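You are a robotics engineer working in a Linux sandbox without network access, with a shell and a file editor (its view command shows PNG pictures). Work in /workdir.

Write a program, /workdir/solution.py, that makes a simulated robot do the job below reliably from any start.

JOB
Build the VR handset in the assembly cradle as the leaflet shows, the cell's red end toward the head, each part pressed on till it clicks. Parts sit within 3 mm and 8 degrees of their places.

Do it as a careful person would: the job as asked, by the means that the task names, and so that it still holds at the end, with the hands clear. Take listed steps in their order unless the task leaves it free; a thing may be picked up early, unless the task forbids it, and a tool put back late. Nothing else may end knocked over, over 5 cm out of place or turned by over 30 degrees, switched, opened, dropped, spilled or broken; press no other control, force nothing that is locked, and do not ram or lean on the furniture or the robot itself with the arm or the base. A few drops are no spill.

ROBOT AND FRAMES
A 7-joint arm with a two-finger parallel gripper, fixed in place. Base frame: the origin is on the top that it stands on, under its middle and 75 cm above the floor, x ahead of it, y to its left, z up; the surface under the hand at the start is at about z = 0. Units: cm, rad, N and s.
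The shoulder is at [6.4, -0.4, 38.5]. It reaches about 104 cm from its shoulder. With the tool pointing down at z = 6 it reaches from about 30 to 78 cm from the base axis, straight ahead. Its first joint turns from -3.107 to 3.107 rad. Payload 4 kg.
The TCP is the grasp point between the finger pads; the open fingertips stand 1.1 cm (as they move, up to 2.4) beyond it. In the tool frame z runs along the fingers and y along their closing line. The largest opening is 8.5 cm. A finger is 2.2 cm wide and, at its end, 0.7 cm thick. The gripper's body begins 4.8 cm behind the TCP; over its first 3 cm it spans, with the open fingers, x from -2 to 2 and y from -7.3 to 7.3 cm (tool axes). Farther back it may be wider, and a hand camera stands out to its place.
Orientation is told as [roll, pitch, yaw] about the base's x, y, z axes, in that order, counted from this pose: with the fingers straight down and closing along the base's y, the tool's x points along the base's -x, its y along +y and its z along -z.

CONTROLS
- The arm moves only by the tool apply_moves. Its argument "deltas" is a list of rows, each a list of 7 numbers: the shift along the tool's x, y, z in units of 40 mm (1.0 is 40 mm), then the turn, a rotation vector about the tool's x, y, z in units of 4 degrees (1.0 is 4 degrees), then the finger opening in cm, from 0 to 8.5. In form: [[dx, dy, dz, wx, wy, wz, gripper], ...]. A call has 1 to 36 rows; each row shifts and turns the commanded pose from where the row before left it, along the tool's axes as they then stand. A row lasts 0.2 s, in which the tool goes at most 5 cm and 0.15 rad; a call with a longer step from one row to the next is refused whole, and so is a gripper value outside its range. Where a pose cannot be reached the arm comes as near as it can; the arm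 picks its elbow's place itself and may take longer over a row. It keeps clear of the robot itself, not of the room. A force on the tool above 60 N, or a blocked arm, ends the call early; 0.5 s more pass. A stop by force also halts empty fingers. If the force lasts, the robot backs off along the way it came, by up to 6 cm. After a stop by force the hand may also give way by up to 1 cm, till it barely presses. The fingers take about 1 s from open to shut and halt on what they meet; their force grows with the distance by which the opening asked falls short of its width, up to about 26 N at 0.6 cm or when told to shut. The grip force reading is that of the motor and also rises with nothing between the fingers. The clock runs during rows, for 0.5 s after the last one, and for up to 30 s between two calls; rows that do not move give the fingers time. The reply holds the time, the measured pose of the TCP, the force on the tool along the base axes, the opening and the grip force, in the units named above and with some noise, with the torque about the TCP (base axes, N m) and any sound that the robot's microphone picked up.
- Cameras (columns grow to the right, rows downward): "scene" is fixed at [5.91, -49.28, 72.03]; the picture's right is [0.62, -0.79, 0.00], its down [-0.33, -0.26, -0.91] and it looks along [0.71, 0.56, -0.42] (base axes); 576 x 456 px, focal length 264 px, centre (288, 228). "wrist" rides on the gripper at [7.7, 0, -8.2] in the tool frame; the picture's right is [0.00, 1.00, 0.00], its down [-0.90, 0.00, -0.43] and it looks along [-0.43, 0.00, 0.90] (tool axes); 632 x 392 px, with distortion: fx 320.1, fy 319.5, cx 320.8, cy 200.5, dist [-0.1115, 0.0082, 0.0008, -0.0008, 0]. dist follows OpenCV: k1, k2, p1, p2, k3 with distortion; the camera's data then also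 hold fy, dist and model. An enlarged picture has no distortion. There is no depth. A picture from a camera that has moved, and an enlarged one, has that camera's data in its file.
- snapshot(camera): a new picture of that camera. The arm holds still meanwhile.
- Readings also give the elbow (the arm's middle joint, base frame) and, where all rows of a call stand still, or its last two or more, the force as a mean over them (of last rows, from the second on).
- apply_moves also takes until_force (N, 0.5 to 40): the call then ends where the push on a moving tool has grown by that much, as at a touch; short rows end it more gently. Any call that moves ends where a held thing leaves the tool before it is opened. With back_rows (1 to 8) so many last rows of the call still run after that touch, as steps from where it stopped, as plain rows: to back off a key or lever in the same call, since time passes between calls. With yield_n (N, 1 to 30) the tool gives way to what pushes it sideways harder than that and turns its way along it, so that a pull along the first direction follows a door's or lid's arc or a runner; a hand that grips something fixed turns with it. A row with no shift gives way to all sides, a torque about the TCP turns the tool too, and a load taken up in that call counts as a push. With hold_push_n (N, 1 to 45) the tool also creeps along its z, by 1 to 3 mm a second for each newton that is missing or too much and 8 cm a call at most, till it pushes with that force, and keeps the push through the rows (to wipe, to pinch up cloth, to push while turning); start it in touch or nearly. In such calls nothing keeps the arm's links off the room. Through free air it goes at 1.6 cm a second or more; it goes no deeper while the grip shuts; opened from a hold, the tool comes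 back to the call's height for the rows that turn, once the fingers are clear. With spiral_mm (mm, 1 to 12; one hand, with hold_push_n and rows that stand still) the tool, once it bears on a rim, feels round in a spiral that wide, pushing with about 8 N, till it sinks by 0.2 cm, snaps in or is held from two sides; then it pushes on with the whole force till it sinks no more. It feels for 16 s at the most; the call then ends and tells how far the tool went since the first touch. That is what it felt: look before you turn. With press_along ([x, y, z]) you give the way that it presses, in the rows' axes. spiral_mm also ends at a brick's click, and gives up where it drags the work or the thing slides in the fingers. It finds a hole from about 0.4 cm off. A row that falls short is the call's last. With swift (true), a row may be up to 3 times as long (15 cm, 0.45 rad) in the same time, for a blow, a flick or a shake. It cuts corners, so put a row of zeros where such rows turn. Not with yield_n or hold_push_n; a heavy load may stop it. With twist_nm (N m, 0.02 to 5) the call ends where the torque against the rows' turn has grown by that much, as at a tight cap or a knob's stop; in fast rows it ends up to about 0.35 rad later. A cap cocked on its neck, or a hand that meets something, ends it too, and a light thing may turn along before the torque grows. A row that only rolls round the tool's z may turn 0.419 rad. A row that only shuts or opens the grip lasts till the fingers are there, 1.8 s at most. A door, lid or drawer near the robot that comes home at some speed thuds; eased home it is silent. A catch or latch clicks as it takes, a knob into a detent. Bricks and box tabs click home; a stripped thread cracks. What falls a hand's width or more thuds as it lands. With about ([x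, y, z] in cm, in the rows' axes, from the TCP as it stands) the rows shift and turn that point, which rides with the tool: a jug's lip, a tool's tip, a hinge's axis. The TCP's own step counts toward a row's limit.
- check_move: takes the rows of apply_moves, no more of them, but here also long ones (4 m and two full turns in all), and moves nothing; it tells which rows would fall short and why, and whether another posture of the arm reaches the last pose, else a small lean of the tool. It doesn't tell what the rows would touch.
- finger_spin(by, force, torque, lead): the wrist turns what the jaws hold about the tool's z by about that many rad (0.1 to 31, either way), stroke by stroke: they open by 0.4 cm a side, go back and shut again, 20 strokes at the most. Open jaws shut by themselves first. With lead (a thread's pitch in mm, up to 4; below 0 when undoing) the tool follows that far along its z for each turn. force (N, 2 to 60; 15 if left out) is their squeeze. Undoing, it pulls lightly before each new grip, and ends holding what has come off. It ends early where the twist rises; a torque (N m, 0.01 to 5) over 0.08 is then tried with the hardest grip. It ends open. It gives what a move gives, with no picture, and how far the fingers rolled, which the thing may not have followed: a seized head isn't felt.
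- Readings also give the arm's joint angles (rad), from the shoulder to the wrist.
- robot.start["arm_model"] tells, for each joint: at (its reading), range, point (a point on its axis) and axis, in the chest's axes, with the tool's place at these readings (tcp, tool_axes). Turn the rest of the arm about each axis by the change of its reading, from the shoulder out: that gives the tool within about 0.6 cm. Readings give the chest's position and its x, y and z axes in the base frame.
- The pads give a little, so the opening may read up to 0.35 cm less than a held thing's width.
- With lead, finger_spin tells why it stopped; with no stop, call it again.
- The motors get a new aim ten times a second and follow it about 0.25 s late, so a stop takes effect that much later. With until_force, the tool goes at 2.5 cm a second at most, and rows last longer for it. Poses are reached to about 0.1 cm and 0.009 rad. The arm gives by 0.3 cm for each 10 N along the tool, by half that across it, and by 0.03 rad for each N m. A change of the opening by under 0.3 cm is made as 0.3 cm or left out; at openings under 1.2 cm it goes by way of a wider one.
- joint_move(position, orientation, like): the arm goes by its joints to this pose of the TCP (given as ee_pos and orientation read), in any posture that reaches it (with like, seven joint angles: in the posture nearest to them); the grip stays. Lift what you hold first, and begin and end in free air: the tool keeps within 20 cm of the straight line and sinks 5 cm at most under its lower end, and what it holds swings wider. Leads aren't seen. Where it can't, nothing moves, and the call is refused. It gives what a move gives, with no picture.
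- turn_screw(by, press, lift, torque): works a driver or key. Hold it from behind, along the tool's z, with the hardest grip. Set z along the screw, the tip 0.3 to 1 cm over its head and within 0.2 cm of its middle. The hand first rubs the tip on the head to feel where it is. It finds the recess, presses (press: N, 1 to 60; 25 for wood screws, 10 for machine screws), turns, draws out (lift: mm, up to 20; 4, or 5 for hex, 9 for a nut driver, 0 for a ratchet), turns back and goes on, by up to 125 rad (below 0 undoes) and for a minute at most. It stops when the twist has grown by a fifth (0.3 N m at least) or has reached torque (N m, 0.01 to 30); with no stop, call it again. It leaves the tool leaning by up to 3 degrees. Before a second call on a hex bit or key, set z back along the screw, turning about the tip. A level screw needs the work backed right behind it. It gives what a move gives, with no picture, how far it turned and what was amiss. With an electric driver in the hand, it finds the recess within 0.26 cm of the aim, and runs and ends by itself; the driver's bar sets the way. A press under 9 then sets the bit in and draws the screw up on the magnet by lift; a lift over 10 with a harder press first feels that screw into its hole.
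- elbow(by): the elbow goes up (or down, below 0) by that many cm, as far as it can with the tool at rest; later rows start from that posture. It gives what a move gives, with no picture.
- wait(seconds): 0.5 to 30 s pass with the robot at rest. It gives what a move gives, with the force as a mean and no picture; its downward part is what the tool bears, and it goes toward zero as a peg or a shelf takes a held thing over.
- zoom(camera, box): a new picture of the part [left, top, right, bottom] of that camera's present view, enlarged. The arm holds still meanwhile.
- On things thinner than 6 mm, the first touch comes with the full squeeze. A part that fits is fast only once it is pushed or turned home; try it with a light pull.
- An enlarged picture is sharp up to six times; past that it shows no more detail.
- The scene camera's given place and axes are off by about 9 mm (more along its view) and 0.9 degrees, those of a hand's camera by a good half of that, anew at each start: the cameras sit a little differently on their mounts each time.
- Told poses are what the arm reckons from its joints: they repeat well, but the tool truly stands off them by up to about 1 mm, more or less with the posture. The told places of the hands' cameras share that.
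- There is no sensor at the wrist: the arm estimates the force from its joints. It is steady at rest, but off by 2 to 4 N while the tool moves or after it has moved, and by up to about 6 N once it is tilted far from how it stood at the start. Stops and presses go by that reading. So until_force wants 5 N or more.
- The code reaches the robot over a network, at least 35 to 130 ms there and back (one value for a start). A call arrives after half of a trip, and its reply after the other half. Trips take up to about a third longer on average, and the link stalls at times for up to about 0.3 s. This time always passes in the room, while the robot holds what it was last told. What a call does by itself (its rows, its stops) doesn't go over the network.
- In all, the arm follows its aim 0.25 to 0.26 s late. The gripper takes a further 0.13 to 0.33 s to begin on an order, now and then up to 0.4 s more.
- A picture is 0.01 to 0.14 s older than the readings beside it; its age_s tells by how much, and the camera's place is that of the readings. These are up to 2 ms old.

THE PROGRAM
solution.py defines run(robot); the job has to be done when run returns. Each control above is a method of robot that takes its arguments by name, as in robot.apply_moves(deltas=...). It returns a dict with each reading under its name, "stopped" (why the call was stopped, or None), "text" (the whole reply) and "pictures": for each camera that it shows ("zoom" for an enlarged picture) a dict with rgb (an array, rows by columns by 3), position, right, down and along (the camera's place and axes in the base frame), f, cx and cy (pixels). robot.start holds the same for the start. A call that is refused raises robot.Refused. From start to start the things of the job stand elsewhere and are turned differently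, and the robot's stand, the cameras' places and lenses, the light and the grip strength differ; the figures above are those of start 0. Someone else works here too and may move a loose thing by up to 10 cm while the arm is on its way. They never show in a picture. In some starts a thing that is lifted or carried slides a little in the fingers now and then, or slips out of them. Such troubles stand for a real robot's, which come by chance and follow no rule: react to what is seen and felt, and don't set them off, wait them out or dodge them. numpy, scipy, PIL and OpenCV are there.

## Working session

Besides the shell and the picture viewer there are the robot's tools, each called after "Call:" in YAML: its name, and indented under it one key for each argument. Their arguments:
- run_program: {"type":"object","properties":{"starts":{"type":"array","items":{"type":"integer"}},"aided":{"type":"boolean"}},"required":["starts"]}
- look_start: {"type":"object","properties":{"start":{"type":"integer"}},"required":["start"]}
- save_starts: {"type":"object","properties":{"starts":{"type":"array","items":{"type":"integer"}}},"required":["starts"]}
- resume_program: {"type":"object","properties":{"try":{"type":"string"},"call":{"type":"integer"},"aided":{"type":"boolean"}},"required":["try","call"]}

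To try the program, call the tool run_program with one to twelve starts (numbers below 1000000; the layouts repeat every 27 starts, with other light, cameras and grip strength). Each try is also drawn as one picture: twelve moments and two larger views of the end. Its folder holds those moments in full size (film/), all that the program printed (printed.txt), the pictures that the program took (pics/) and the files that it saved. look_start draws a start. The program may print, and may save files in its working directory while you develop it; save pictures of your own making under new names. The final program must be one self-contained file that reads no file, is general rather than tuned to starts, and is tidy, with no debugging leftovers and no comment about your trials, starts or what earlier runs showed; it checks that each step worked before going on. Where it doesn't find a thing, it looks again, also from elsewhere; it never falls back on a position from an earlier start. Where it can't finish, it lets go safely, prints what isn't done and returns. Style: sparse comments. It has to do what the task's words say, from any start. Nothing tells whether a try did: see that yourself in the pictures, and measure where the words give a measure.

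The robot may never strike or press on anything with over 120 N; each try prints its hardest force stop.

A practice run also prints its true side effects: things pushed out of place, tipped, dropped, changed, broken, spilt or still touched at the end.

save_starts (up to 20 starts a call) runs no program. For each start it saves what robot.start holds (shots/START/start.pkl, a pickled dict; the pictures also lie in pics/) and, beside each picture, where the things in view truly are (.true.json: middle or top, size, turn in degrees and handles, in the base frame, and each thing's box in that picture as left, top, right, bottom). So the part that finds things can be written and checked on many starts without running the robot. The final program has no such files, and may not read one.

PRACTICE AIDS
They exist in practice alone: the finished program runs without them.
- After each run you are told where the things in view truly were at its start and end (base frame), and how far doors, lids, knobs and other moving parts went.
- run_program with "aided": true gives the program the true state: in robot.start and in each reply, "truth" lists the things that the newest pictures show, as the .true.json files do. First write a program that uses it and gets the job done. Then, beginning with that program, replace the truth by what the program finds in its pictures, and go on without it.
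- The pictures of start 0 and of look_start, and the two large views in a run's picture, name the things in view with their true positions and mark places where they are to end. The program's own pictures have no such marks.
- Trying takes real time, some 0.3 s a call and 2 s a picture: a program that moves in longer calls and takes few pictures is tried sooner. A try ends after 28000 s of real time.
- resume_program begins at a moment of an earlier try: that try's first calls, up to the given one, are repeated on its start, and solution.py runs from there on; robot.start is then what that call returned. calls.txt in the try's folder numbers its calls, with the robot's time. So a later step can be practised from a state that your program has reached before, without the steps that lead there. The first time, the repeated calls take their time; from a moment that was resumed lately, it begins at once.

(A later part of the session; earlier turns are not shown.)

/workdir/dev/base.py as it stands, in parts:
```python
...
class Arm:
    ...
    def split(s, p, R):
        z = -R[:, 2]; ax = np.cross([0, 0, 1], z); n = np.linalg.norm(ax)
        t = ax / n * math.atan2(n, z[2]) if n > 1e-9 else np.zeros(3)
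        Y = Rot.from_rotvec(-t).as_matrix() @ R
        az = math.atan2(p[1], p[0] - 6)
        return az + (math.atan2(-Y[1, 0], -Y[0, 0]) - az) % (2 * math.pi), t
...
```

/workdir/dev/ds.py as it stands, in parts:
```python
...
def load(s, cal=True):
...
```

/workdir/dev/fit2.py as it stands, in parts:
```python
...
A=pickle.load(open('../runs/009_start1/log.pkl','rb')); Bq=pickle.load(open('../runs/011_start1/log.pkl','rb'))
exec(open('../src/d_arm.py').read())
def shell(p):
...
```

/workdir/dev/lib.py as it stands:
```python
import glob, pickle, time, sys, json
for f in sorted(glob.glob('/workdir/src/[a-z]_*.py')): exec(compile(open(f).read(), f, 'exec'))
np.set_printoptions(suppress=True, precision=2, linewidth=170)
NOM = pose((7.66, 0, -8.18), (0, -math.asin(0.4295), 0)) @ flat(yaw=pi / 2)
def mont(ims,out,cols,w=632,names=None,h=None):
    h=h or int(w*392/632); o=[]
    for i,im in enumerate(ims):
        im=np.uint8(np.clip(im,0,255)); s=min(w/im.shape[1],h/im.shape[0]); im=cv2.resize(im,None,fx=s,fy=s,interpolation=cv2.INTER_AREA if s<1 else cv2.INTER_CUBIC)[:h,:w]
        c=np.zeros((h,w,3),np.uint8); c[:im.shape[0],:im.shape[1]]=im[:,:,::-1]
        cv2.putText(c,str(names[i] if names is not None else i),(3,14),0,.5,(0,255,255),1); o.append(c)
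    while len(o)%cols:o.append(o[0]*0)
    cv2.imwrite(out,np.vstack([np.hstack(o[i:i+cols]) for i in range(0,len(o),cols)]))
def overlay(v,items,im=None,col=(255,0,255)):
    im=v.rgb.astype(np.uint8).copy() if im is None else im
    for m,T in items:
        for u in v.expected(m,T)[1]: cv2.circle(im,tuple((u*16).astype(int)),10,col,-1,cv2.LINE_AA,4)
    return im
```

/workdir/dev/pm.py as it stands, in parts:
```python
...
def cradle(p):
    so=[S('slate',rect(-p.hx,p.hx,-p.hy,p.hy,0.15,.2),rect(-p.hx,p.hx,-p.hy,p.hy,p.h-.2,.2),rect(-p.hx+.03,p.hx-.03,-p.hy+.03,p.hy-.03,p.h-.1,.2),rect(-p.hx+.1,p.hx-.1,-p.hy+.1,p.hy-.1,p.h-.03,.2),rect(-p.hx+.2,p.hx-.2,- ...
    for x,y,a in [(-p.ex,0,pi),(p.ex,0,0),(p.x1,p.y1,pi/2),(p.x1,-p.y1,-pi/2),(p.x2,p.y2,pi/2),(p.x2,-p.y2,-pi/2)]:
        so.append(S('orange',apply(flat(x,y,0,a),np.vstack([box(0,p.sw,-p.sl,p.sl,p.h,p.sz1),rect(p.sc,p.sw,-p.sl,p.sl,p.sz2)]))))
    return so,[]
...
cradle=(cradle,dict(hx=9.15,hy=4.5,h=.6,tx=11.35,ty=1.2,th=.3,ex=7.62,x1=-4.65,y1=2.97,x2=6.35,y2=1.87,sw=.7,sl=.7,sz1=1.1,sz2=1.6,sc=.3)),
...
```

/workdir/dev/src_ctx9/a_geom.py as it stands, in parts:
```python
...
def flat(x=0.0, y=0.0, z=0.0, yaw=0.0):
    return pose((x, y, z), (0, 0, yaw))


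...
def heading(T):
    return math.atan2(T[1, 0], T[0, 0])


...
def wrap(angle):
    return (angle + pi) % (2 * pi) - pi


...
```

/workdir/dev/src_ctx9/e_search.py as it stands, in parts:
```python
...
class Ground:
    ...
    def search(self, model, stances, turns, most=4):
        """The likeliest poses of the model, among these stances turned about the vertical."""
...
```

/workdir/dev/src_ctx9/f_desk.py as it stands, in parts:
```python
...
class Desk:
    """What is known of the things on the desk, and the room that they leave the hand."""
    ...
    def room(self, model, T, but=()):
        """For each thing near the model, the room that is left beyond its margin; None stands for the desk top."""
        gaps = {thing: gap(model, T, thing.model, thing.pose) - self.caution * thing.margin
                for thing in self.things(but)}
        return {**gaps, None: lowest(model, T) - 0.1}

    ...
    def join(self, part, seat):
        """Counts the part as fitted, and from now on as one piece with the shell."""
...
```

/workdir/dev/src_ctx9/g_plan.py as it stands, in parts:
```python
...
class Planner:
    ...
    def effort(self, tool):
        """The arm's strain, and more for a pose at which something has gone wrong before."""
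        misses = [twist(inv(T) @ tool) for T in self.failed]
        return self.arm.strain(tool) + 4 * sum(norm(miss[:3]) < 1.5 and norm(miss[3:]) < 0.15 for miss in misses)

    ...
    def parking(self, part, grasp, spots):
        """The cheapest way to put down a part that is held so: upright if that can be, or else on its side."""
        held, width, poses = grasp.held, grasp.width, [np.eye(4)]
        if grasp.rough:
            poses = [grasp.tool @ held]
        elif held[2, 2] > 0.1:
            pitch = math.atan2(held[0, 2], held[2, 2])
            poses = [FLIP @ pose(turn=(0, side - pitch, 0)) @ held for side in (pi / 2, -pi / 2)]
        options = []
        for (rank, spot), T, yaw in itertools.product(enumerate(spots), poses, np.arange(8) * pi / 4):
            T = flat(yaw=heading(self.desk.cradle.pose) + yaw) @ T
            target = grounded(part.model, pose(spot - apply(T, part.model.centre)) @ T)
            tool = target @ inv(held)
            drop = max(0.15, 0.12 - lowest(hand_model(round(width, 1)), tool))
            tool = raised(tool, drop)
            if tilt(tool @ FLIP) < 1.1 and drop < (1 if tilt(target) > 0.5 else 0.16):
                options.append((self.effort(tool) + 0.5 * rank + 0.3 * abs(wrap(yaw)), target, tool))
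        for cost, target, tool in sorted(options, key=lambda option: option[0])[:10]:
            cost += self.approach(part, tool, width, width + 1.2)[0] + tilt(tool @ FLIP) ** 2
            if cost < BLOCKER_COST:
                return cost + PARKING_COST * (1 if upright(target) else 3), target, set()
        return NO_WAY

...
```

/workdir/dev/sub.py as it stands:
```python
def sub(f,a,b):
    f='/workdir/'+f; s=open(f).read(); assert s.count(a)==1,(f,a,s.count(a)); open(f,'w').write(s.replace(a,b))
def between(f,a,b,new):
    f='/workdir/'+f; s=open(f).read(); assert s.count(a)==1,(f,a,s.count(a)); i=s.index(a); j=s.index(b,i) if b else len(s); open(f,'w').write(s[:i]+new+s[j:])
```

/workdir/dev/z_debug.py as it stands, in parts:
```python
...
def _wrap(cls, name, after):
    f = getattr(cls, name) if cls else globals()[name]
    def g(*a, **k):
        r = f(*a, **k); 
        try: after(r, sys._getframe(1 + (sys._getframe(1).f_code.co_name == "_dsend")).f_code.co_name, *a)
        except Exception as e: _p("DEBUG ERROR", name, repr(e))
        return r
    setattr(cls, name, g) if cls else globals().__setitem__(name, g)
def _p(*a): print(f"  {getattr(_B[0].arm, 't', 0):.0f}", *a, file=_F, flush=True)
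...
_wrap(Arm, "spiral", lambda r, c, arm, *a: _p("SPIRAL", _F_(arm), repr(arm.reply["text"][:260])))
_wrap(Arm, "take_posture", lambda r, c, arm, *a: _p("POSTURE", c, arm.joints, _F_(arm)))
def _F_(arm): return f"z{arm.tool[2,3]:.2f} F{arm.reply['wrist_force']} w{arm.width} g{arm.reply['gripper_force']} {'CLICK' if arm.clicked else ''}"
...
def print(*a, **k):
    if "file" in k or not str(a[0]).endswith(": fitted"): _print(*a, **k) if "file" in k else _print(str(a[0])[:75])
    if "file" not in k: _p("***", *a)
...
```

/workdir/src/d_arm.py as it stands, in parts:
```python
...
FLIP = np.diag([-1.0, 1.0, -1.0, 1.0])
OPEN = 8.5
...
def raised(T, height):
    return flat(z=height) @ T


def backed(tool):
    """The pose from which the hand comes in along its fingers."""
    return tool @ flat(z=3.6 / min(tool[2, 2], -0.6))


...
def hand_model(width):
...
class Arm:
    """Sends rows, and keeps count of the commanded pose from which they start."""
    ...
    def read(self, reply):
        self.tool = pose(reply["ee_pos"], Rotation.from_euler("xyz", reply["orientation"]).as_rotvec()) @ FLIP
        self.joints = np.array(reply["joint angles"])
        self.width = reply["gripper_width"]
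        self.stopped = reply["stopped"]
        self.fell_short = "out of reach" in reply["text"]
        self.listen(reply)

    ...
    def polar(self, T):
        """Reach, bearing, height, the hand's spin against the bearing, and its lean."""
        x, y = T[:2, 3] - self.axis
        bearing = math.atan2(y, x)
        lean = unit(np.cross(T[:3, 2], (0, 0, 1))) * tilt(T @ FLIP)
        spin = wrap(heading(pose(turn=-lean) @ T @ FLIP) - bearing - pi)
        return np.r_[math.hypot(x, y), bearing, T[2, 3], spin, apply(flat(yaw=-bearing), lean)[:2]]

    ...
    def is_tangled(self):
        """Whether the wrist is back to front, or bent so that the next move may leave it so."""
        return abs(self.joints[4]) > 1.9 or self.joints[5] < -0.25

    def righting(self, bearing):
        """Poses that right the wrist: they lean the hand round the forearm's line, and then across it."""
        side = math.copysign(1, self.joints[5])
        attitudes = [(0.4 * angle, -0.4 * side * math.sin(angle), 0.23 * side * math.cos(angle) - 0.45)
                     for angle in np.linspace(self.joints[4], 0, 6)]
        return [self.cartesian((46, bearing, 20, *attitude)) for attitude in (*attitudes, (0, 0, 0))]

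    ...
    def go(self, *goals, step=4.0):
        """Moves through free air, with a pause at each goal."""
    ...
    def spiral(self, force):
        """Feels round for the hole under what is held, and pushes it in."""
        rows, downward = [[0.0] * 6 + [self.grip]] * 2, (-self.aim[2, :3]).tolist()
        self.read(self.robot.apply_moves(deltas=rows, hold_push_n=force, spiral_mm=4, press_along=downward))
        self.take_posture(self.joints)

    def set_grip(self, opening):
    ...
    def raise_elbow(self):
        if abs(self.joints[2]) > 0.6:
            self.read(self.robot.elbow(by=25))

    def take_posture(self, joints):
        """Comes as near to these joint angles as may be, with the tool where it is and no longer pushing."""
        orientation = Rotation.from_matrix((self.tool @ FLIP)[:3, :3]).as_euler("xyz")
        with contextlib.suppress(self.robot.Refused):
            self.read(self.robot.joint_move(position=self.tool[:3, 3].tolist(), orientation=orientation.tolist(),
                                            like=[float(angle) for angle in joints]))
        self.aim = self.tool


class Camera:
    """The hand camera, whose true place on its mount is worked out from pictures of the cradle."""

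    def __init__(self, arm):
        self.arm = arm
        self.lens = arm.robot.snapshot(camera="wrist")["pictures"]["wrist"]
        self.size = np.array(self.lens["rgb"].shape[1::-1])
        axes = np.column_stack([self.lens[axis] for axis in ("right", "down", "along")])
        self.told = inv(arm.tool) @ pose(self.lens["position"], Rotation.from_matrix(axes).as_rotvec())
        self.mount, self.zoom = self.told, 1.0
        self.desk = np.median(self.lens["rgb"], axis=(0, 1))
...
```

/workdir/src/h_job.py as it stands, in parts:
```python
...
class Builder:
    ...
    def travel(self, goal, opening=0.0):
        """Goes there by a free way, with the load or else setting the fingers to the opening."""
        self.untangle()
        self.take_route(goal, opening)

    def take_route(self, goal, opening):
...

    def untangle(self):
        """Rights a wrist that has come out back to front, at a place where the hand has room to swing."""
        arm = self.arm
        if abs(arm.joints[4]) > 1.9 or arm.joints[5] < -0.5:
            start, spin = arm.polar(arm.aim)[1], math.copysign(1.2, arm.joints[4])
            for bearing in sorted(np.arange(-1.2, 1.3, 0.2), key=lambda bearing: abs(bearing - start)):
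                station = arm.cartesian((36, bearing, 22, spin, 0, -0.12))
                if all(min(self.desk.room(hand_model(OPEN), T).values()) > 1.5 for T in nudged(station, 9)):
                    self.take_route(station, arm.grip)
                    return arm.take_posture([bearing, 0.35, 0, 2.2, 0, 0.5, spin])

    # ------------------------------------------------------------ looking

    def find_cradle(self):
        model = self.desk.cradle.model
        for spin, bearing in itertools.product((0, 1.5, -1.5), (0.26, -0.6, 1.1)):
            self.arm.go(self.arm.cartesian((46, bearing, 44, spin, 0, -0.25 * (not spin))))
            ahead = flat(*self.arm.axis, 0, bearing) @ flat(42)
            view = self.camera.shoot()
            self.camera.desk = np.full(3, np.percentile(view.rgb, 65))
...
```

```bash
cd /workdir; cat > /tmp/e.py <<'EOF'
exec(open("/workdir/dev/sub.py").read())
f = "src/d_arm.py"
sub(f, "        self.take_posture(self.joints)\n", "        self.relax()\n")
between(f, "    def take_posture(self, joints):", "\n\nclass Camera:", '''    def relax(self):
        """Has the arm aim at where the tool is, so that it no longer pushes."""
        orientation = Rotation.from_matrix((self.tool @ FLIP)[:3, :3]).as_euler("xyz")
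        with contextlib.suppress(self.robot.Refused):
            self.read(self.robot.joint_move(position=self.tool[:3, 3].tolist(), orientation=orientation.tolist(),
                                            like=self.joints.tolist()))
        self.aim = self.tool
''')
f = "src/h_job.py"
between(f, "    def untangle(self):", "    # ------------------------------------------------------------ looking", '''    def untangle(self):
        """Rights the wrist at the nearest place where the hand has room to swing."""
        arm = self.arm
        start = arm.polar(arm.aim)[1]
        for bearing in sorted(np.arange(-1.2, 1.1, 0.2), key=lambda bearing: abs(bearing - start)):
            poses = arm.righting(bearing)
            if all(min(self.desk.room(hand_model(OPEN), raised(T, -3)).values()) > 6 for T in poses):
                self.take_route(poses[0], arm.grip)
                arm.go(*poses)
                return arm.raise_elbow()

''')
sub(f, '''        self.untangle()
        self.take_route(goal, opening)
''', '''        if self.arm.is_tangled():
            self.untangle()
        self.take_route(goal, opening)
''')
f = "src/g_plan.py"
sub(f, '''                options.append((self.effort(tool) + 0.5 * rank + 0.3 * abs(wrap(yaw)), target, tool))
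''', '''                effort = max(self.effort(tool), self.effort(backed(tool)))
                options.append((effort + 0.5 * rank + 0.3 * abs(wrap(yaw)), target, tool))
''')
sub("dev/z_debug.py", '_wrap(Arm, "take_posture", lambda r, c, arm, *a: _p("POSTURE", c, arm.joints, _F_(arm)))', '_wrap(Builder, "untangle", lambda r, c, b, *a: _p("RIGHTED", b.arm.joints, _F_(b.arm)))')
EOF
python3 /tmp/e.py; cat dev/ds.py | head -40; sed -n 1,30p dev/t30.py
```

```text
exec(open('/workdir/dev/lib.py').read())
import os
PATHS = {int(p.split('start')[1].split('/')[0]): p for p in sorted(glob.glob('/workdir/runs/01[5789]_start*/log.pkl'))}
SHORT = {"lower shell":"shell","circuit board":"board","stick module":"module","square key":"key","face plate":"plate","thumb cap":"cap","battery cell":"cell","battery cover":"cover","parts rest":"rest","leaflet":"leaflet","blue binder":"binders"}
class FakeCam(Camera):
    def __init__(self, told): self.told = told; self.mount = told; self.zoom = 1.0
def load(s, cal=True):
    LOG, C, told = pickle.load(open(PATHS[s], 'rb'))
    cam = FakeCam(told)
    views = []
    things = []
    for e in LOG:
        v = View(e['pic'], e['tool'], cam); v.tag = e['tag']; v.blockers = [(finger_model(round(e['width'], 1)), e['tool'], .08)]
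        views.append(v)
        for t in e['truth'] or []:
            if not any(t['name'] == u['name'] and norm(np.subtract(t['centre'], u['centre'])) < 1 for u in things): things.append(t)
    cam.desk = desk_colour([v for v in views if v.tag == 'patch 0 8'][-1], C)
    f = f'/workdir/dev/cache/cal{s}.pkl'
    if cal:
        if os.path.exists(f): cam.mount, cam.zoom, C = pickle.load(open(f, 'rb'))
        else:
            C = cam.calibrate([v for v in views if v.tag in ('cal', 'patch 0 8', 'wide')] + [v for v in views if v.tag == 'cradle far'][-1:], Model(*cradle_shape(), .3), C)
            os.makedirs('/workdir/dev/cache', exist_ok=True); pickle.dump((cam.mount, cam.zoom, C), open(f, 'wb'))
    return views, C, cam, things
M = {n: Model(*globals()[n + "_shape"](), {"key":.12,"cap":.12,"module":.12,"leaflet":.4,"binders":.4,"stand":.4,"pedestal":1,"rest":.3}.get(n,.2)) for n in "cradle shell board module key plate cap cell cover rest leaflet binders stand pedestal".split()}
exec(open('/workdir/dev/t26.py').read().split("if __name__=='__main__'")[0])
cv2.setNumThreads(1)
def calibrate2(self, views, model, start, soft=(100,10), rounds=3, last=None):
    def unpack(x):
        return self.told @ pose(x[:3], x[3:6]), 1 + x[6], start @ flat(*x[7:])
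    def misses(x):
        mount, zoom, T = unpack(x)
        return np.concatenate([m.misses(inv(m.view.tool @ mount) @ T, zoom / self.zoom) for m in matches])
    x = np.zeros(11)
    spread = [0.5] * 3 + [0.01] * 3 + [0.005, 2, 2, 0.01, 0.1]
    seen = [settle(view, model, start)[1] for view in views]
    for k in range(rounds):
        pairs = [(view.match(model, T, 0.05), T) for view, T in zip(views, seen)]
        matches = [m for m, _ in pairs if m]
        strength = np.concatenate([m.strength / (1 + m.misses(inv(m.view.camera) @ T) ** 2) for m, T in pairs if m])
        for softness in soft:
            x = robust_fit(lambda y: misses(y) / softness, strength * softness/last, x, spread)
        self.mount, self.zoom, T = unpack(x)
        seen = [refine([view], model, T, (0.3, 0.3, 0.01, 0.001, 0.001, 0.01), (0.3, 0.2, 0.1, 0.06, 0.04))[0] for view in views]
    return T
VAR={'old':lambda c,*a: Camera.calibrate(c,*a),'s10':lambda c,*a: calibrate2(c,*a,soft=(100,10),last=1),'s10w':lambda c,*a: calibrate2(c,*a,soft=(100,10),last=4),'s3':lambda c,*a: calibrate2(c,*a,soft=(100,10,3),last=2)}
def job(r):
    try: vs,o,C = loadrun(r); views=calviews(vs); assert all(v.tag=='survey' for v in views[1:])
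    except Exception as e: return
    al=[v for v in vs if v.tag=='align' and v.fits and v.fits[-1][0].split()[-1] in ('board','module','plate','cover','shell')][:7]
    if len(al)<2: return
    out={}
    for name,f in VAR.items():
        cam=Camera.__new__(Camera); cam.told=cam.mount=o.told; cam.zoom=1.; cam.desk=o.desk
        for v in vs: v.optics=cam
```

```bash
cd /workdir; grep -h "fixtures\| cal " runs/070_start137/trace.txt; cat > dev/t36.py <<'EOF'
exec(open('/workdir/dev/lib.py').read())
import re
class R: start = pickle.load(open('/workdir/shots/1/start.pkl','rb'))
arm = Arm(R); done = set()
for f in sorted(glob.glob('/workdir/runs/06[5-8]_*/trace.txt')):
    s = int(f.split('start')[1].split('/')[0])
    if s % 27 in done: continue
    done.add(s % 27); t = open(f).read()
    m = re.search(r"cal \[(.*?)\] y(\S+)", t); C = flat(*np.array(m[1].split(), float), math.radians(float(m[2])))
    fx = re.findall(r"array\(\[(.*?)\]\)|False", re.search(r"fixtures (.*)", t)[1])
    d = Desk(); d.cradle.pose = d.backdrop.pose = C
    for th, x in zip(d.fixtures, fx):
        if x: th.pose = C @ flat(*np.array(x.split(','), float))
    out = []
    for j5, j6 in ((3, -.5), (-3, -.5), (3, .5), (-3, .5)):
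        arm.joints = np.array([0,0,0,0,j5,j6,0])
        out.append("".join("+" if all(min(d.room(hand_model(OPEN), raised(T, -3)).values()) > 6 for T in arm.righting(b)) else "." for b in np.arange(-1.2, 1.1, 0.2)))
    print(s % 27, *out, round(math.degrees(heading(C))), C[:2,3].round())
EOF
timeout 500 python3 dev/t36.py | sort -n
```

```text
  32 cal [40.19 23.49  0.  ] y-0.0 t0.0 [ 0.51 -0.02  0.9   0.13  0.11 -0.11] 1.0014
  32 fixtures [array([16.97, 18.19]), array([41.31,  0.05]), array([-20.21,  26.48])]
0 ............ ............ ............ ............ 0 [40. 19.]
1 ............ ............ ............ ............ 0 [50. 13.]
2 ............ ............ ............ ............ 0 [40. 24.]
3 ............ ............ ............ ............ 0 [45. 29.]
4 ............ ............ ............ ............ 0 [35. 23.]
5 ............ ............ ............ ............ 0 [50. 18.]
6 ............ ............ ............ ............ -45 [38.  2.]
7 ............ ............ ............ ............ 0 [45. 29.]
8 ............ ............ ............ ............ 0 [40. 28.]
9 ............ ............ ............ ............ 0 [45. 24.]
10 ............ ............ ............ ............ 180 [ 45. -28.]
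11 ............ ............ ............ ............ -45 [ 42. -15.]
12 ............ ............ ............ ............ 0 [45. 28.]
13 ............ ............ ............ ............ 0 [40. 28.]
14 ............ ............ ............ ............ -45 [ 45. -19.]
15 ............ ............ ............ ............ 0 [45. 18.]
16 ............ ............ ............ ............ 0 [45. 28.]
17 ............ ............ ............ ............ 0 [45. 24.]
18 ............ ............ ............ ............ -45 [45. -5.]
19 ............ ............ ............ ............ 0 [35. 23.]
20 ............ ............ ............ ............ 0 [45. 28.]
21 ............ ............ ............ ............ 0 [50. 24.]
22 ............ ............ ............ ............ 0 [45. 19.]
23 ............ ............ ............ ............ 0 [50. 23.]
24 ............ ............ ............ ............ 0 [50. 29.]
26 ............ ............ ............ ............ 0 [50. 19.]
```

```bash
cd /workdir; grep -n "def gap" -A22 src/a_geom.py; grep -n "def nearest" -A14 src/a_geom.py
```

```text
188:def gap(a, A, b, B):
189-    """The room between model a at pose A and model b at pose B, up to 3 cm."""
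190-    between = inv(A) @ B
191-    if a.distance(apply(between, [b.centre]))[0] > b.radius + 3:
192-        return 3.0
193-    if b.distance(apply(inv(between), [a.centre]))[0] > a.radius + 3:
194-        return 3.0
195-    return min(a.nearest(apply(between, b.wires)), b.nearest(apply(inv(between), a.wires)))
196-
197-
198-def lowest(model, T):
199-    return apply(T, model.corners)[:, 2].min()
200-
201-
202-def grounded(model, T):
203-    return flat(z=-lowest(model, T)) @ T
165:    def nearest(self, points):
166-        """The distance to the nearest of the points, as far as it is under 3 cm."""
167-        close = points[(abs(points - self.centre) - self.half).max(1) < 3]
168-        return min(float(self.distance(close).min()), 3.0) if len(close) else 3.0
169-
170-    def hides(self, eye, points, grow=-0.004):
171-        """Which of the points lie behind the model as seen from the eye (model frame)."""
172-        start = self.planes[:, :3] @ np.float32(eye) + self.planes[:, 3] - np.float32(grow)
173-        rate = np.float32(points - eye) @ self.planes[:, :3].T
174-        rate[rate == 0] = 1e-9
175-        t = -start / rate
176-        enter = np.maximum.reduceat(np.where(rate < 0, t, 0), self.firsts, axis=1)
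177-        leave = np.minimum.reduceat(np.where(rate > 0, t, 1), self.firsts, axis=1)
178-        return (np.maximum(enter, 0) < np.minimum(leave, 1)).any(1)
179-
```

```bash
cd /workdir; sed -i 's/raised(T, -3)).values()) > 6/raised(T, -6)).values()) > 2/' dev/t36.py src/h_job.py; timeout 500 python3 dev/t36.py | sort -n; dev/build.sh src/*.py dev/z_debug.py dev/z_drop.py
```

```text
0 +++++++++... +++++++++... +++++++++... +++++++++... 0 [40. 19.]
1 +++++++++... ++++++++.... ++++++++.... +++++++++... 0 [50. 13.]
2 ++++++++++.. ++++++++++.. ++++++++++.. ++++++++++.. 0 [40. 24.]
3 +++++++++++. +++++++++++. +++++++++++. +++++++++++. 0 [45. 29.]
4 ++++++++++.. ++++++++++.. ++++++++++.. ++++++++++.. 0 [35. 23.]
5 +++++++++... +++++++++... +++++++++... +++++++++... 0 [50. 18.]
6 ++++++...... ++++++...... ++++++...... ++++++...... -45 [38.  2.]
7 +++++++++++. +++++++++++. +++++++++++. +++++++++++. 0 [45. 29.]
8 +++++++++++. +++++++++++. +++++++++++. +++++++++++. 0 [40. 28.]
9 ++++++++++.. ++++++++++.. ++++++++++.. ++++++++++.. 0 [45. 24.]
10 ...+++++++++ ...+++++++++ ...+++++++++ ...+++++++++ 180 [ 45. -28.]
11 +++++......+ +++++......+ +++++......+ +++++......+ -45 [ 42. -15.]
12 +++++++++++. +++++++++++. +++++++++++. +++++++++++. 0 [45. 28.]
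13 +++++++++++. ++++++++++.. ++++++++++.. +++++++++++. 0 [40. 28.]
14 +++++......+ ++++.......+ ++++......++ +++++......+ -45 [ 45. -19.]
15 +++++++++... +++++++++... +++++++++... +++++++++... 0 [45. 18.]
16 +++++++++++. +++++++++++. +++++++++++. +++++++++++. 0 [45. 28.]
17 ++++++++++.. ++++++++++.. ++++++++++.. ++++++++++.. 0 [45. 24.]
18 ++++++...... ++++++...... ++++++.....+ ++++++...... -45 [45. -5.]
19 ++++++++++.. ++++++++++.. ++++++++++.. ++++++++++.. 0 [35. 23.]
20 +++++++++++. +++++++++++. +++++++++++. +++++++++++. 0 [45. 28.]
21 ++++++++++.. ++++++++++.. ++++++++++.. ++++++++++.. 0 [50. 24.]
22 +++++++++... +++++++++... +++++++++... +++++++++... 0 [45. 19.]
23 ++++++++++.. ++++++++++.. ++++++++++.. ++++++++++.. 0 [50. 23.]
24 ++++++++++.. ++++++++++.. ++++++++++.. ++++++++++.. 0 [50. 29.]
26 +++++++++... +++++++++... +++++++++... +++++++++... 0 [50. 19.]
```

```bash
cd /workdir; sed -i 's/np.arange(-1.2, 1.1, 0.2), key/np.arange(-1, 0.7, 0.2), key/' src/h_job.py; dev/build.sh src/*.py dev/z_debug.py dev/z_drop.py
```

```text
(no output)
```

Call:
run_program:
  starts: [144,146,147,148,149,150,151,152,153,154]

```text
start 144: the program ran to its end; ended at 838 s after 425 calls; force stops 0; side effects: none; picture: runs/074_start144/film.png
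truly, at the start (base frame, cm): lower shell middle [65.0, 18.2, 1.0], turned 35.0 degrees; circuit board middle [36.9, 31.2, 0.7], turned 83.0 degrees; square key middle [23.9, 34.2, 1.0], turned -126.0 degrees; face plate middle [39.7, 6.1, 0.9], turned -8.0 degrees; thumb cap middle [45.0, 31.8, 0.8], turned 170.0 degrees; battery cell middle [44.7, 23.6, 1.3], turned -3.0 degrees; battery cover middle [60.5, 2.0, 0.8], turned -145.0 degrees; leaflet middle [62.0, 40.8, 14.2], turned 0.0 degrees; blue binder middle [86.5, 23.5, 9.2], turned 0.0 degrees
truly, at the end (base frame, cm): lower shell middle [45.2, 23.5, 1.6], turned 0.0 degrees; circuit board middle [40.6, 23.5, 2.5], turned 0.0 degrees; stick module middle [39.6, 23.6, 3.2], turned 0.0 degrees; square key middle [41.7, 22.5, 3.4], turned 0.0 degrees; square key middle [41.7, 24.5, 3.4], turned -90.0 degrees; face plate middle [40.6, 23.5, 2.8], turned 0.0 degrees; thumb cap middle [39.6, 23.6, 4.6], turned -99.0 degrees; battery cover middle [48.1, 23.5, 2.7], turned 0.0 degrees; leaflet middle [62.0, 40.8, 14.2], turned 0.0 degrees; parts rest middle [21.5, 16.5, 0.8], turned 0.0 degrees; blue binder middle [86.5, 23.5, 9.2], turned 0.0 degrees
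truly, parts that move: right black folder cover flap turns from 0 (shut) to 180 (open) degrees: -0 at the start, -0 to -0 on the way, -0 at the end; printer lid turns from 0 (shut) to 105 (open) degrees: -0 at the start, -0 to -0 on the way, -0 at the end
lower shell: DROP 5/9 left the tool
circuit board: DROP 9/15 left the tool
stick module: DROP 30/34 left the tool
stick module: the fingers did not close on the stick module as they should
first key: DROP 2/8 left the tool
second key: DROP 4/28 left the tool
face plate: DROP 4/8 left the tool
battery cover: DROP 7/23 left the tool
The handset is built.
cpu 213

start 146: the program ran to its end; ended at 480 s after 290 calls; force stops 0; side effects: none; picture: runs/074_start146/film.png
truly, at the start (base frame, cm): lower shell middle [35.9, -39.1, 1.0], turned 10.0 degrees; circuit board middle [35.1, 6.9, 0.7], turned -157.0 degrees; stick module middle [53.8, -15.1, 1.2], turned -151.0 degrees; square key middle [40.8, 3.3, 1.0], turned -54.0 degrees; square key middle [45.9, -8.3, 1.0], turned 162.0 degrees; face plate middle [30.0, -14.4, 1.0], turned 56.0 degrees; thumb cap middle [20.9, -18.4, 0.8], turned 126.0 degrees; battery cell middle [31.9, -24.5, 0.7], turned 43.0 degrees; battery cover middle [56.5, -30.6, 0.8], turned -143.0 degrees; leaflet middle [63.9, -11.9, 14.2], turned -44.0 degrees; parts rest middle [19.8, -3.5, 0.8], turned -45.0 degrees; ballpoint pen middle [58.5, 32.2, 6.4], turned 135.0 degrees
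truly, at the end (base frame, cm): lower shell middle [41.4, -15.3, 1.6], turned -45.0 degrees; circuit board middle [38.1, -12.0, 2.5], turned -45.0 degrees; stick module middle [37.4, -11.3, 3.2], turned -45.0 degrees; square key middle [39.6, -12.1, 3.4], turned 135.0 degrees; square key middle [38.2, -13.5, 3.4], turned 135.0 degrees; face plate middle [38.1, -12.0, 2.8], turned -45.0 degrees; thumb cap middle [37.4, -11.3, 4.6], turned 112.0 degrees; battery cover middle [43.5, -17.3, 2.7], turned -45.0 degrees; leaflet middle [63.9, -11.9, 14.2], turned -44.0 degrees; parts rest middle [19.8, -3.5, 0.8], turned -45.0 degrees; blue binder middle [70.7, -44.5, 9.2], turned -45.0 degrees
truly, parts that move: right black folder cover flap turns from 0 (shut) to 180 (open) degrees: -0 at the start, -0 to -0 on the way, -0 at the end
lower shell: DROP 2/12 left the tool
circuit board: DROP 4/9 left the tool
circuit board: the fingers did not close on the circuit board as they shoul
first key: DROP 6/17 left the tool
thumb cap: DROP 0/8 left the tool
cell: DROP 12/13 left the tool
The handset is built.
cpu 70

start 147: the program ran to its end; ended at 791 s after 413 calls; force stops 0; side effects: none; picture: runs/074_start147/film.png
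truly, at the start (base frame, cm): lower shell middle [69.3, 15.0, 1.0], turned 124.0 degrees; circuit board middle [44.0, 28.4, 1.3], turned -172.0 degrees; stick module middle [22.2, 28.8, 1.2], turned 162.0 degrees; square key middle [43.7, 33.8, 1.0], turned 106.0 degrees; square key middle [28.7, 29.0, 1.0], turned -178.0 degrees; face plate middle [54.9, 15.8, 0.9], turned -146.0 degrees; thumb cap middle [75.4, 28.2, 0.8], turned -69.0 degrees; battery cell middle [36.1, 22.5, 1.1], turned -94.0 degrees; battery cover middle [59.2, 30.5, 0.8], turned 153.0 degrees
truly, at the end (base frame, cm): lower shell middle [45.2, 28.4, 1.6], turned 0.0 degrees; circuit board middle [40.6, 28.4, 2.5], turned -1.0 degrees; stick module middle [39.6, 28.4, 3.2], turned 90.0 degrees; square key middle [41.6, 27.4, 3.4], turned -90.0 degrees; square key middle [41.7, 29.4, 3.4], turned -90.0 degrees; face plate middle [40.6, 28.4, 2.8], turned 0.0 degrees; thumb cap middle [39.6, 28.4, 4.6], turned -101.0 degrees; battery cover middle [48.1, 28.4, 2.7], turned 0.0 degrees; leaflet middle [62.4, 46.5, 14.2], turned -1.0 degrees; parts rest middle [21.5, 21.5, 0.8], turned 0.0 degrees; blue binder middle [86.5, 28.5, 9.2], turned 0.0 degrees
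truly, parts that move: right black folder cover flap turns from 0 (shut) to 180 (open) degrees: -0 at the start, -0 to -0 on the way, -0 at the end
lower shell: DROP 2/20 left the tool
circuit board: DROP 2/7 left the tool
first key: DROP 1/5 left the tool
second key: DROP 2/27 left the tool
thumb cap: DROP 4/11 left the tool
The handset is built.
cpu 140

start 148: the program ran to its end; ended at 466 s after 267 calls; force stops 0; side effects: none; picture: runs/074_start148/film.png
truly, at the start (base frame, cm): lower shell middle [62.9, 25.1, 1.0], turned -35.0 degrees; circuit board middle [27.9, 13.9, 0.7], turned -27.0 degrees; stick module middle [29.0, 32.9, 1.2], turned 65.0 degrees; square key middle [30.4, 21.6, 1.0], turned -102.0 degrees; square key middle [37.2, 19.8, 1.0], turned 66.0 degrees; face plate middle [13.6, 37.1, 0.9], turned 132.0 degrees; thumb cap middle [56.8, 12.8, 0.8], turned 53.0 degrees; battery cell middle [36.2, 13.9, 0.7], turned 173.0 degrees; battery cover middle [48.3, 22.7, 0.8], turned -144.0 degrees; leaflet middle [48.7, 44.2, 14.2], turned 0.0 degrees; parts rest middle [16.5, 21.5, 0.8], turned 0.0 degrees
truly, at the end (base frame, cm): lower shell middle [40.1, 28.5, 1.6], turned 0.0 degrees; circuit board middle [35.4, 28.5, 2.5], turned 0.0 degrees; stick module middle [34.4, 28.5, 3.2], turned -90.0 degrees; square key middle [36.5, 29.5, 3.4], turned -90.0 degrees; square key middle [36.5, 27.5, 3.4], turned 90.0 degrees; face plate middle [35.4, 28.5, 2.8], turned 0.0 degrees; thumb cap middle [34.4, 28.5, 4.6], turned 52.0 degrees; battery cover middle [43.0, 28.5, 2.7], turned 0.0 degrees; leaflet middle [48.7, 44.2, 14.2], turned 0.0 degrees; parts rest middle [16.5, 21.5, 0.8], turned 0.0 degrees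; blue binder middle [81.5, 28.5, 9.2], turned 0.0 degrees
stick module: DROP 2/5 left the tool
first key: DROP 3/14 left the tool
face plate: DROP 18/25 left the tool
cell: DROP 11/26 left the tool
battery cover: DROP 20/23 left the tool
The handset is built.
cpu 83

start 149: the program ran to its end; ended at 560 s after 305 calls; force stops 0; side effects: none; picture: runs/074_start149/film.png
truly, at the start (base frame, cm): lower shell middle [48.9, -46.3, 1.0], turned 155.0 degrees; circuit board middle [18.8, -21.2, 2.1], turned -117.0 degrees; stick module middle [37.1, -20.7, 1.2], turned 135.0 degrees; square key middle [29.0, 12.2, 1.0], turned 100.0 degrees; square key middle [30.4, -1.9, 1.0], turned -104.0 degrees; face plate middle [17.6, -18.2, 0.9], turned -11.0 degrees; thumb cap middle [32.5, -6.5, 0.8], turned 153.0 degrees; battery cell middle [36.0, -12.2, 1.0], turned 158.0 degrees; battery cover middle [57.9, -33.9, 0.8], turned 126.0 degrees
truly, at the end (base frame, cm): lower shell middle [44.9, -18.8, 1.6], turned -45.0 degrees; circuit board middle [41.6, -15.5, 2.5], turned -45.0 degrees; stick module middle [40.9, -14.8, 3.2], turned 45.0 degrees; square key middle [43.1, -15.6, 3.4], turned 45.0 degrees; square key middle [41.7, -17.0, 3.4], turned 46.0 degrees; face plate middle [41.6, -15.5, 2.8], turned -45.0 degrees; thumb cap middle [40.9, -14.8, 4.6], turned 106.0 degrees; battery cover middle [47.0, -20.9, 2.7], turned -45.0 degrees; leaflet middle [64.9, -18.0, 14.2], turned -51.0 degrees; parts rest middle [23.3, -7.1, 0.8], turned -45.0 degrees; blue binder middle [74.2, -48.1, 9.2], turned -45.0 degrees
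circuit board: DROP 5/7 left the tool
first key: the first key is not where it was
second key: DROP 1/12 left the tool
cell: DROP 10/32 left the tool
The handset is built.
cpu 78

start 150: the program ran to its end; ended at 421 s after 250 calls; force stops 0; side effects: none; picture: runs/074_start150/film.png
truly, at the start (base frame, cm): lower shell middle [71.1, 0.9, 1.0], turned 88.0 degrees; circuit board middle [34.7, 16.1, 1.2], turned 145.0 degrees; stick module middle [26.2, 19.1, 1.2], turned -2.0 degrees; square key middle [27.3, 0.5, 1.0], turned 73.0 degrees; square key middle [37.4, 2.8, 1.0], turned 24.0 degrees; face plate middle [30.7, 25.6, 0.9], turned 124.0 degrees; battery cell middle [43.3, 4.6, 0.7], turned -63.0 degrees; battery cover middle [71.6, 19.1, 0.8], turned 155.0 degrees; ballpoint pen middle [23.6, 64.1, 6.4], turned -180.0 degrees; ballpoint pen middle [23.7, 66.5, 6.4], turned 180.0 degrees; pen pot middle [24.5, 65.0, 4.9], turned 180.0 degrees; leaflet middle [62.0, 35.8, 14.2], turned 0.0 degrees; right black folder cover flap middle [45.3, 70.0, 1.0], turned to -0.0 degrees (shut 0.0, open 180.0); clip folder middle [45.5, 70.0, 1.0], turned -172.0 degrees; printer lid middle [11.5, 74.9, 8.3], turned to -0.0 degrees (shut 0.0, open 105.0); parts rest middle [21.5, 11.5, 0.8], turned 0.0 degrees
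truly, at the end (base frame, cm): lower shell middle [45.2, 18.4, 1.6], turned 0.0 degrees; circuit board middle [40.5, 18.4, 2.5], turned 0.0 degrees; stick module middle [39.5, 18.4, 3.2], turned -90.0 degrees; square key middle [41.6, 19.4, 3.4], turned 90.0 degrees; square key middle [41.6, 17.4, 3.4], turned -90.0 degrees; face plate middle [40.5, 18.4, 2.8], turned 0.0 degrees; thumb cap middle [39.5, 18.4, 4.6], turned -49.0 degrees; battery cover middle [48.1, 18.4, 2.7], turned 0.0 degrees; leaflet middle [62.0, 35.8, 14.2], turned 0.0 degrees; parts rest middle [21.5, 11.5, 0.8], turned 0.0 degrees; blue binder middle [86.5, 18.5, 9.2], turned 0.0 degrees
truly, parts that move: right black folder cover flap turns from 0 (shut) to 180 (open) degrees: -0 at the start, -0 to -0 on the way, -0 at the end; printer lid turns from 0 (shut) to 105 (open) degrees: -0 at the start, -0 to -0 on the way, -0 at the end
circuit board: DROP 2/7 left the tool
second key: DROP 2/10 left the tool
face plate: DROP 22/36 left the tool
The handset is built.
cpu 54

start 151: the program ran to its end; ended at 619 s after 329 calls; force stops 0; side effects: none; picture: runs/074_start151/film.png
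truly, at the start (base frame, cm): lower shell middle [67.2, 19.9, 1.0], turned -148.0 degrees; circuit board middle [33.3, 28.7, 1.1], turned 63.0 degrees; stick module middle [37.5, 38.2, 1.2], turned -27.0 degrees; square key middle [37.7, 20.1, 1.0], turned 16.0 degrees; face plate middle [33.6, 4.3, 0.9], turned 98.0 degrees; thumb cap middle [27.0, 31.9, 0.8], turned 96.0 degrees; battery cell middle [44.7, 17.1, 0.7], turned -105.0 degrees; battery cover middle [67.4, 33.3, 0.8], turned -14.0 degrees; parts rest middle [21.5, 21.5, 0.8], turned 0.0 degrees; leaflet middle [62.3, 46.4, 14.2], turned 0.0 degrees
truly, at the end (base frame, cm): lower shell middle [45.1, 28.4, 1.6], turned 0.0 degrees; circuit board middle [40.5, 28.4, 2.5], turned 1.0 degrees; stick module middle [39.5, 28.4, 3.2], turned 0.0 degrees; square key middle [41.6, 29.4, 3.4], turned 90.0 degrees; square key middle [41.6, 27.4, 3.4], turned 90.0 degrees; face plate middle [40.5, 28.4, 2.8], turned 0.0 degrees; thumb cap middle [39.5, 28.4, 4.6], turned 97.0 degrees; battery cover middle [48.1, 28.4, 2.7], turned 0.0 degrees; leaflet middle [62.3, 46.4, 14.2], turned 0.0 degrees; parts rest middle [21.5, 21.5, 0.8], turned 0.0 degrees; blue binder middle [86.5, 28.5, 9.2], turned 0.0 degrees
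truly, parts that move: right black folder cover flap turns from 0 (shut) to 180 (open) degrees: -0 at the start, -0 to -0 on the way, -0 at the end
lower shell: DROP 4/23 left the tool
first key: DROP 2/4 left the tool
second key: DROP 2/12 left the tool
cell: DROP 14/15 left the tool
The handset is built.
cpu 143

start 152: the program ran to its end; ended at 449 s after 265 calls; force stops 0; side effects: none; picture: runs/074_start152/film.png
truly, at the start (base frame, cm): lower shell middle [67.9, 4.6, 1.0], turned 173.0 degrees; circuit board middle [27.4, 22.7, 0.7], turned -155.0 degrees; stick module middle [38.2, 16.6, 1.2], turned -24.0 degrees; square key middle [21.1, 35.4, 1.0], turned 119.0 degrees; square key middle [14.9, 23.0, 1.0], turned -76.0 degrees; face plate middle [53.2, 11.1, 0.9], turned -108.0 degrees; thumb cap middle [47.0, 16.4, 0.8], turned 179.0 degrees; battery cell middle [39.6, -2.9, 0.7], turned -42.0 degrees; battery cover middle [66.9, 15.9, 0.8], turned 28.0 degrees; leaflet middle [57.4, 41.2, 14.2], turned -1.0 degrees; ballpoint pen middle [23.6, 69.1, 6.4], turned -180.0 degrees; ballpoint pen middle [23.7, 71.5, 6.4], turned 180.0 degrees; pen pot middle [24.5, 70.0, 4.9], turned 180.0 degrees; parts rest middle [21.5, 16.5, 0.8], turned 0.0 degrees; label printer plug middle [4.5, 56.5, 3.2], turned 180.0 degrees; right black folder cover flap middle [45.3, 75.0, 1.0], turned to -0.0 degrees (shut 0.0, open 180.0)
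truly, at the end (base frame, cm): lower shell middle [45.1, 23.5, 1.6], turned 0.0 degrees; circuit board middle [40.5, 23.5, 2.5], turned 0.0 degrees; stick module middle [39.5, 23.5, 3.2], turned -90.0 degrees; square key middle [41.6, 22.5, 3.4], turned -1.0 degrees; square key middle [41.6, 24.5, 3.4], turned -90.0 degrees; face plate middle [40.5, 23.5, 2.8], turned 0.0 degrees; thumb cap middle [39.5, 23.5, 4.6], turned 83.0 degrees; battery cover middle [48.0, 23.5, 2.7], turned 0.0 degrees; leaflet middle [57.4, 41.2, 14.2], turned -1.0 degrees; parts rest middle [21.5, 16.5, 0.8], turned 0.0 degrees; blue binder middle [86.5, 23.5, 9.2], turned 0.0 degrees
truly, parts that move: right black folder cover flap turns from 0 (shut) to 180 (open) degrees: -0 at the start, -0 to -0 on the way, -0 at the end
circuit board: DROP 12/21 left the tool
second key: DROP 7/13 left the tool
battery cover: DROP 0/9 left the tool
The handset is built.
cpu 61

start 153: the program ran to its end; ended at 632 s after 333 calls; force stops 0; side effects: none; picture: runs/074_start153/film.png
truly, at the start (base frame, cm): lower shell middle [43.5, -24.2, 1.0], turned -105.0 degrees; circuit board middle [41.5, 6.1, 1.0], turned 92.0 degrees; stick module middle [33.7, 5.3, 1.2], turned -158.0 degrees; square key middle [23.4, 16.8, 1.0], turned -108.0 degrees; square key middle [47.7, 13.1, 1.0], turned -7.0 degrees; face plate middle [28.5, -7.3, 0.9], turned -119.0 degrees; thumb cap middle [57.1, -31.4, 0.8], turned 178.0 degrees; battery cell middle [28.8, 15.8, 0.7], turned 14.0 degrees; battery cover middle [68.7, -28.9, 0.8], turned 57.0 degrees; leaflet middle [69.2, -3.2, 14.2], turned -44.0 degrees; ballpoint pen middle [62.0, 42.8, 6.4], turned 135.0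 degrees; parts rest middle [23.3, 7.1, 0.8], turned -45.0 degrees
truly, at the end (base frame, cm): lower shell middle [45.1, -4.7, 1.6], turned -45.0 degrees; circuit board middle [41.8, -1.4, 2.5], turned -45.0 degrees; stick module middle [41.1, -0.7, 3.2], turned 135.0 degrees; square key middle [41.8, -2.8, 3.4], turned 45.0 degrees; square key middle [43.3, -1.4, 3.4], turned -45.0 degrees; face plate middle [41.8, -1.4, 2.8], turned -45.0 degrees; thumb cap middle [41.1, -0.7, 4.6], turned 137.0 degrees; battery cover middle [47.1, -6.7, 2.7], turned -45.0 degrees; leaflet middle [69.2, -3.2, 14.2], turned -44.0 degrees; parts rest middle [23.3, 7.1, 0.8], turned -45.0 degrees; blue binder middle [74.2, -33.9, 9.2], turned -45.0 degrees
lower shell: DROP 8/11 left the tool
circuit board: DROP 9/31 left the tool
first key: no free way
first key: DROP 2/21 left the tool
second key: DROP 6/12 left the tool
face plate: DROP 0/14 left the tool
cell: DROP 22/25 left the tool
The handset is built.
cpu 108

start 154: the program ran to its end; ended at 2708 s after 1151 calls; force stops 0; side effects: none; picture: runs/074_start154/film.png
truly, at the start (base frame, cm): lower shell middle [55.9, 8.1, 1.0], turned -110.0 degrees; circuit board middle [23.4, 13.3, 0.7], turned -51.0 degrees; stick module middle [29.2, 30.0, 1.2], turned -19.0 degrees; face plate middle [35.6, 4.8, 0.9], turned 145.0 degrees; thumb cap middle [50.3, 29.8, 0.8], turned 6.0 degrees; battery cell middle [32.1, 15.2, 0.7], turned -117.0 degrees; battery cover middle [49.4, 19.9, 0.8], turned -177.0 degrees; leaflet middle [50.9, 40.5, 14.2], turned 0.0 degrees; blue binder middle [76.5, 23.5, 9.2], turned 0.0 degrees
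truly, at the end (base frame, cm): lower shell middle [35.2, 23.6, 1.6], turned 0.0 degrees; circuit board middle [30.5, 23.6, 2.5], turned 0.0 degrees; stick module middle [29.5, 23.6, 3.2], turned -90.0 degrees; square key middle [31.6, 24.6, 3.4], turned 90.0 degrees; square key middle [31.6, 22.6, 3.4], turned 180.0 degrees; face plate middle [43.3, 7.5, 0.9], turned 0.0 degrees; battery cell middle [30.5, 16.0, 0.7], turned -117.0 degrees; battery cover middle [49.4, 19.9, 0.8], turned -177.0 degrees; leaflet middle [50.9, 40.5, 14.2], turned 0.0 degrees; parts rest middle [11.5, 16.5, 0.8], turned 0.0 degrees; blue binder middle [76.5, 23.5, 9.2], turned 0.0 degrees
truly, parts that move: right black folder cover flap turns from 0 (shut) to 180 (open) degrees: -0 at the start, -0 to -0 on the way, -0 at the end
lower shell: the lower shell is not where it was
circuit board: DROP 3/9 left the tool
second key: DROP 22/37 left the tool
face plate: DROP 7/22 left the tool
face plate: the face plate is not where it was
face plate: no way to take the face plate
face plate: the face plate is not where it was
face plate: the face plate does not enter its seat
face plate: the face plate is not where it was
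face plate: the face plate did not click
face plate: no way to take the face plate
face plate: the face plate is not where it was
face plate: no way to take the face plate
face plate: the face plate is not where it was
face plate: the face plate is not where it was
face plate: the face plate is not where it was
face plate: no way to take the face plate
face plate: no way to take the face plate
face plate: no way to take the face plate
face plate: the face plate is not where it was
face plate: no way to take the face plate
face plate: no way to take the face plate
face plate: no way to take the face plate
Stopped, as the face plate would not go in. Not fitted: face plate, thumb c
cpu 1067
```

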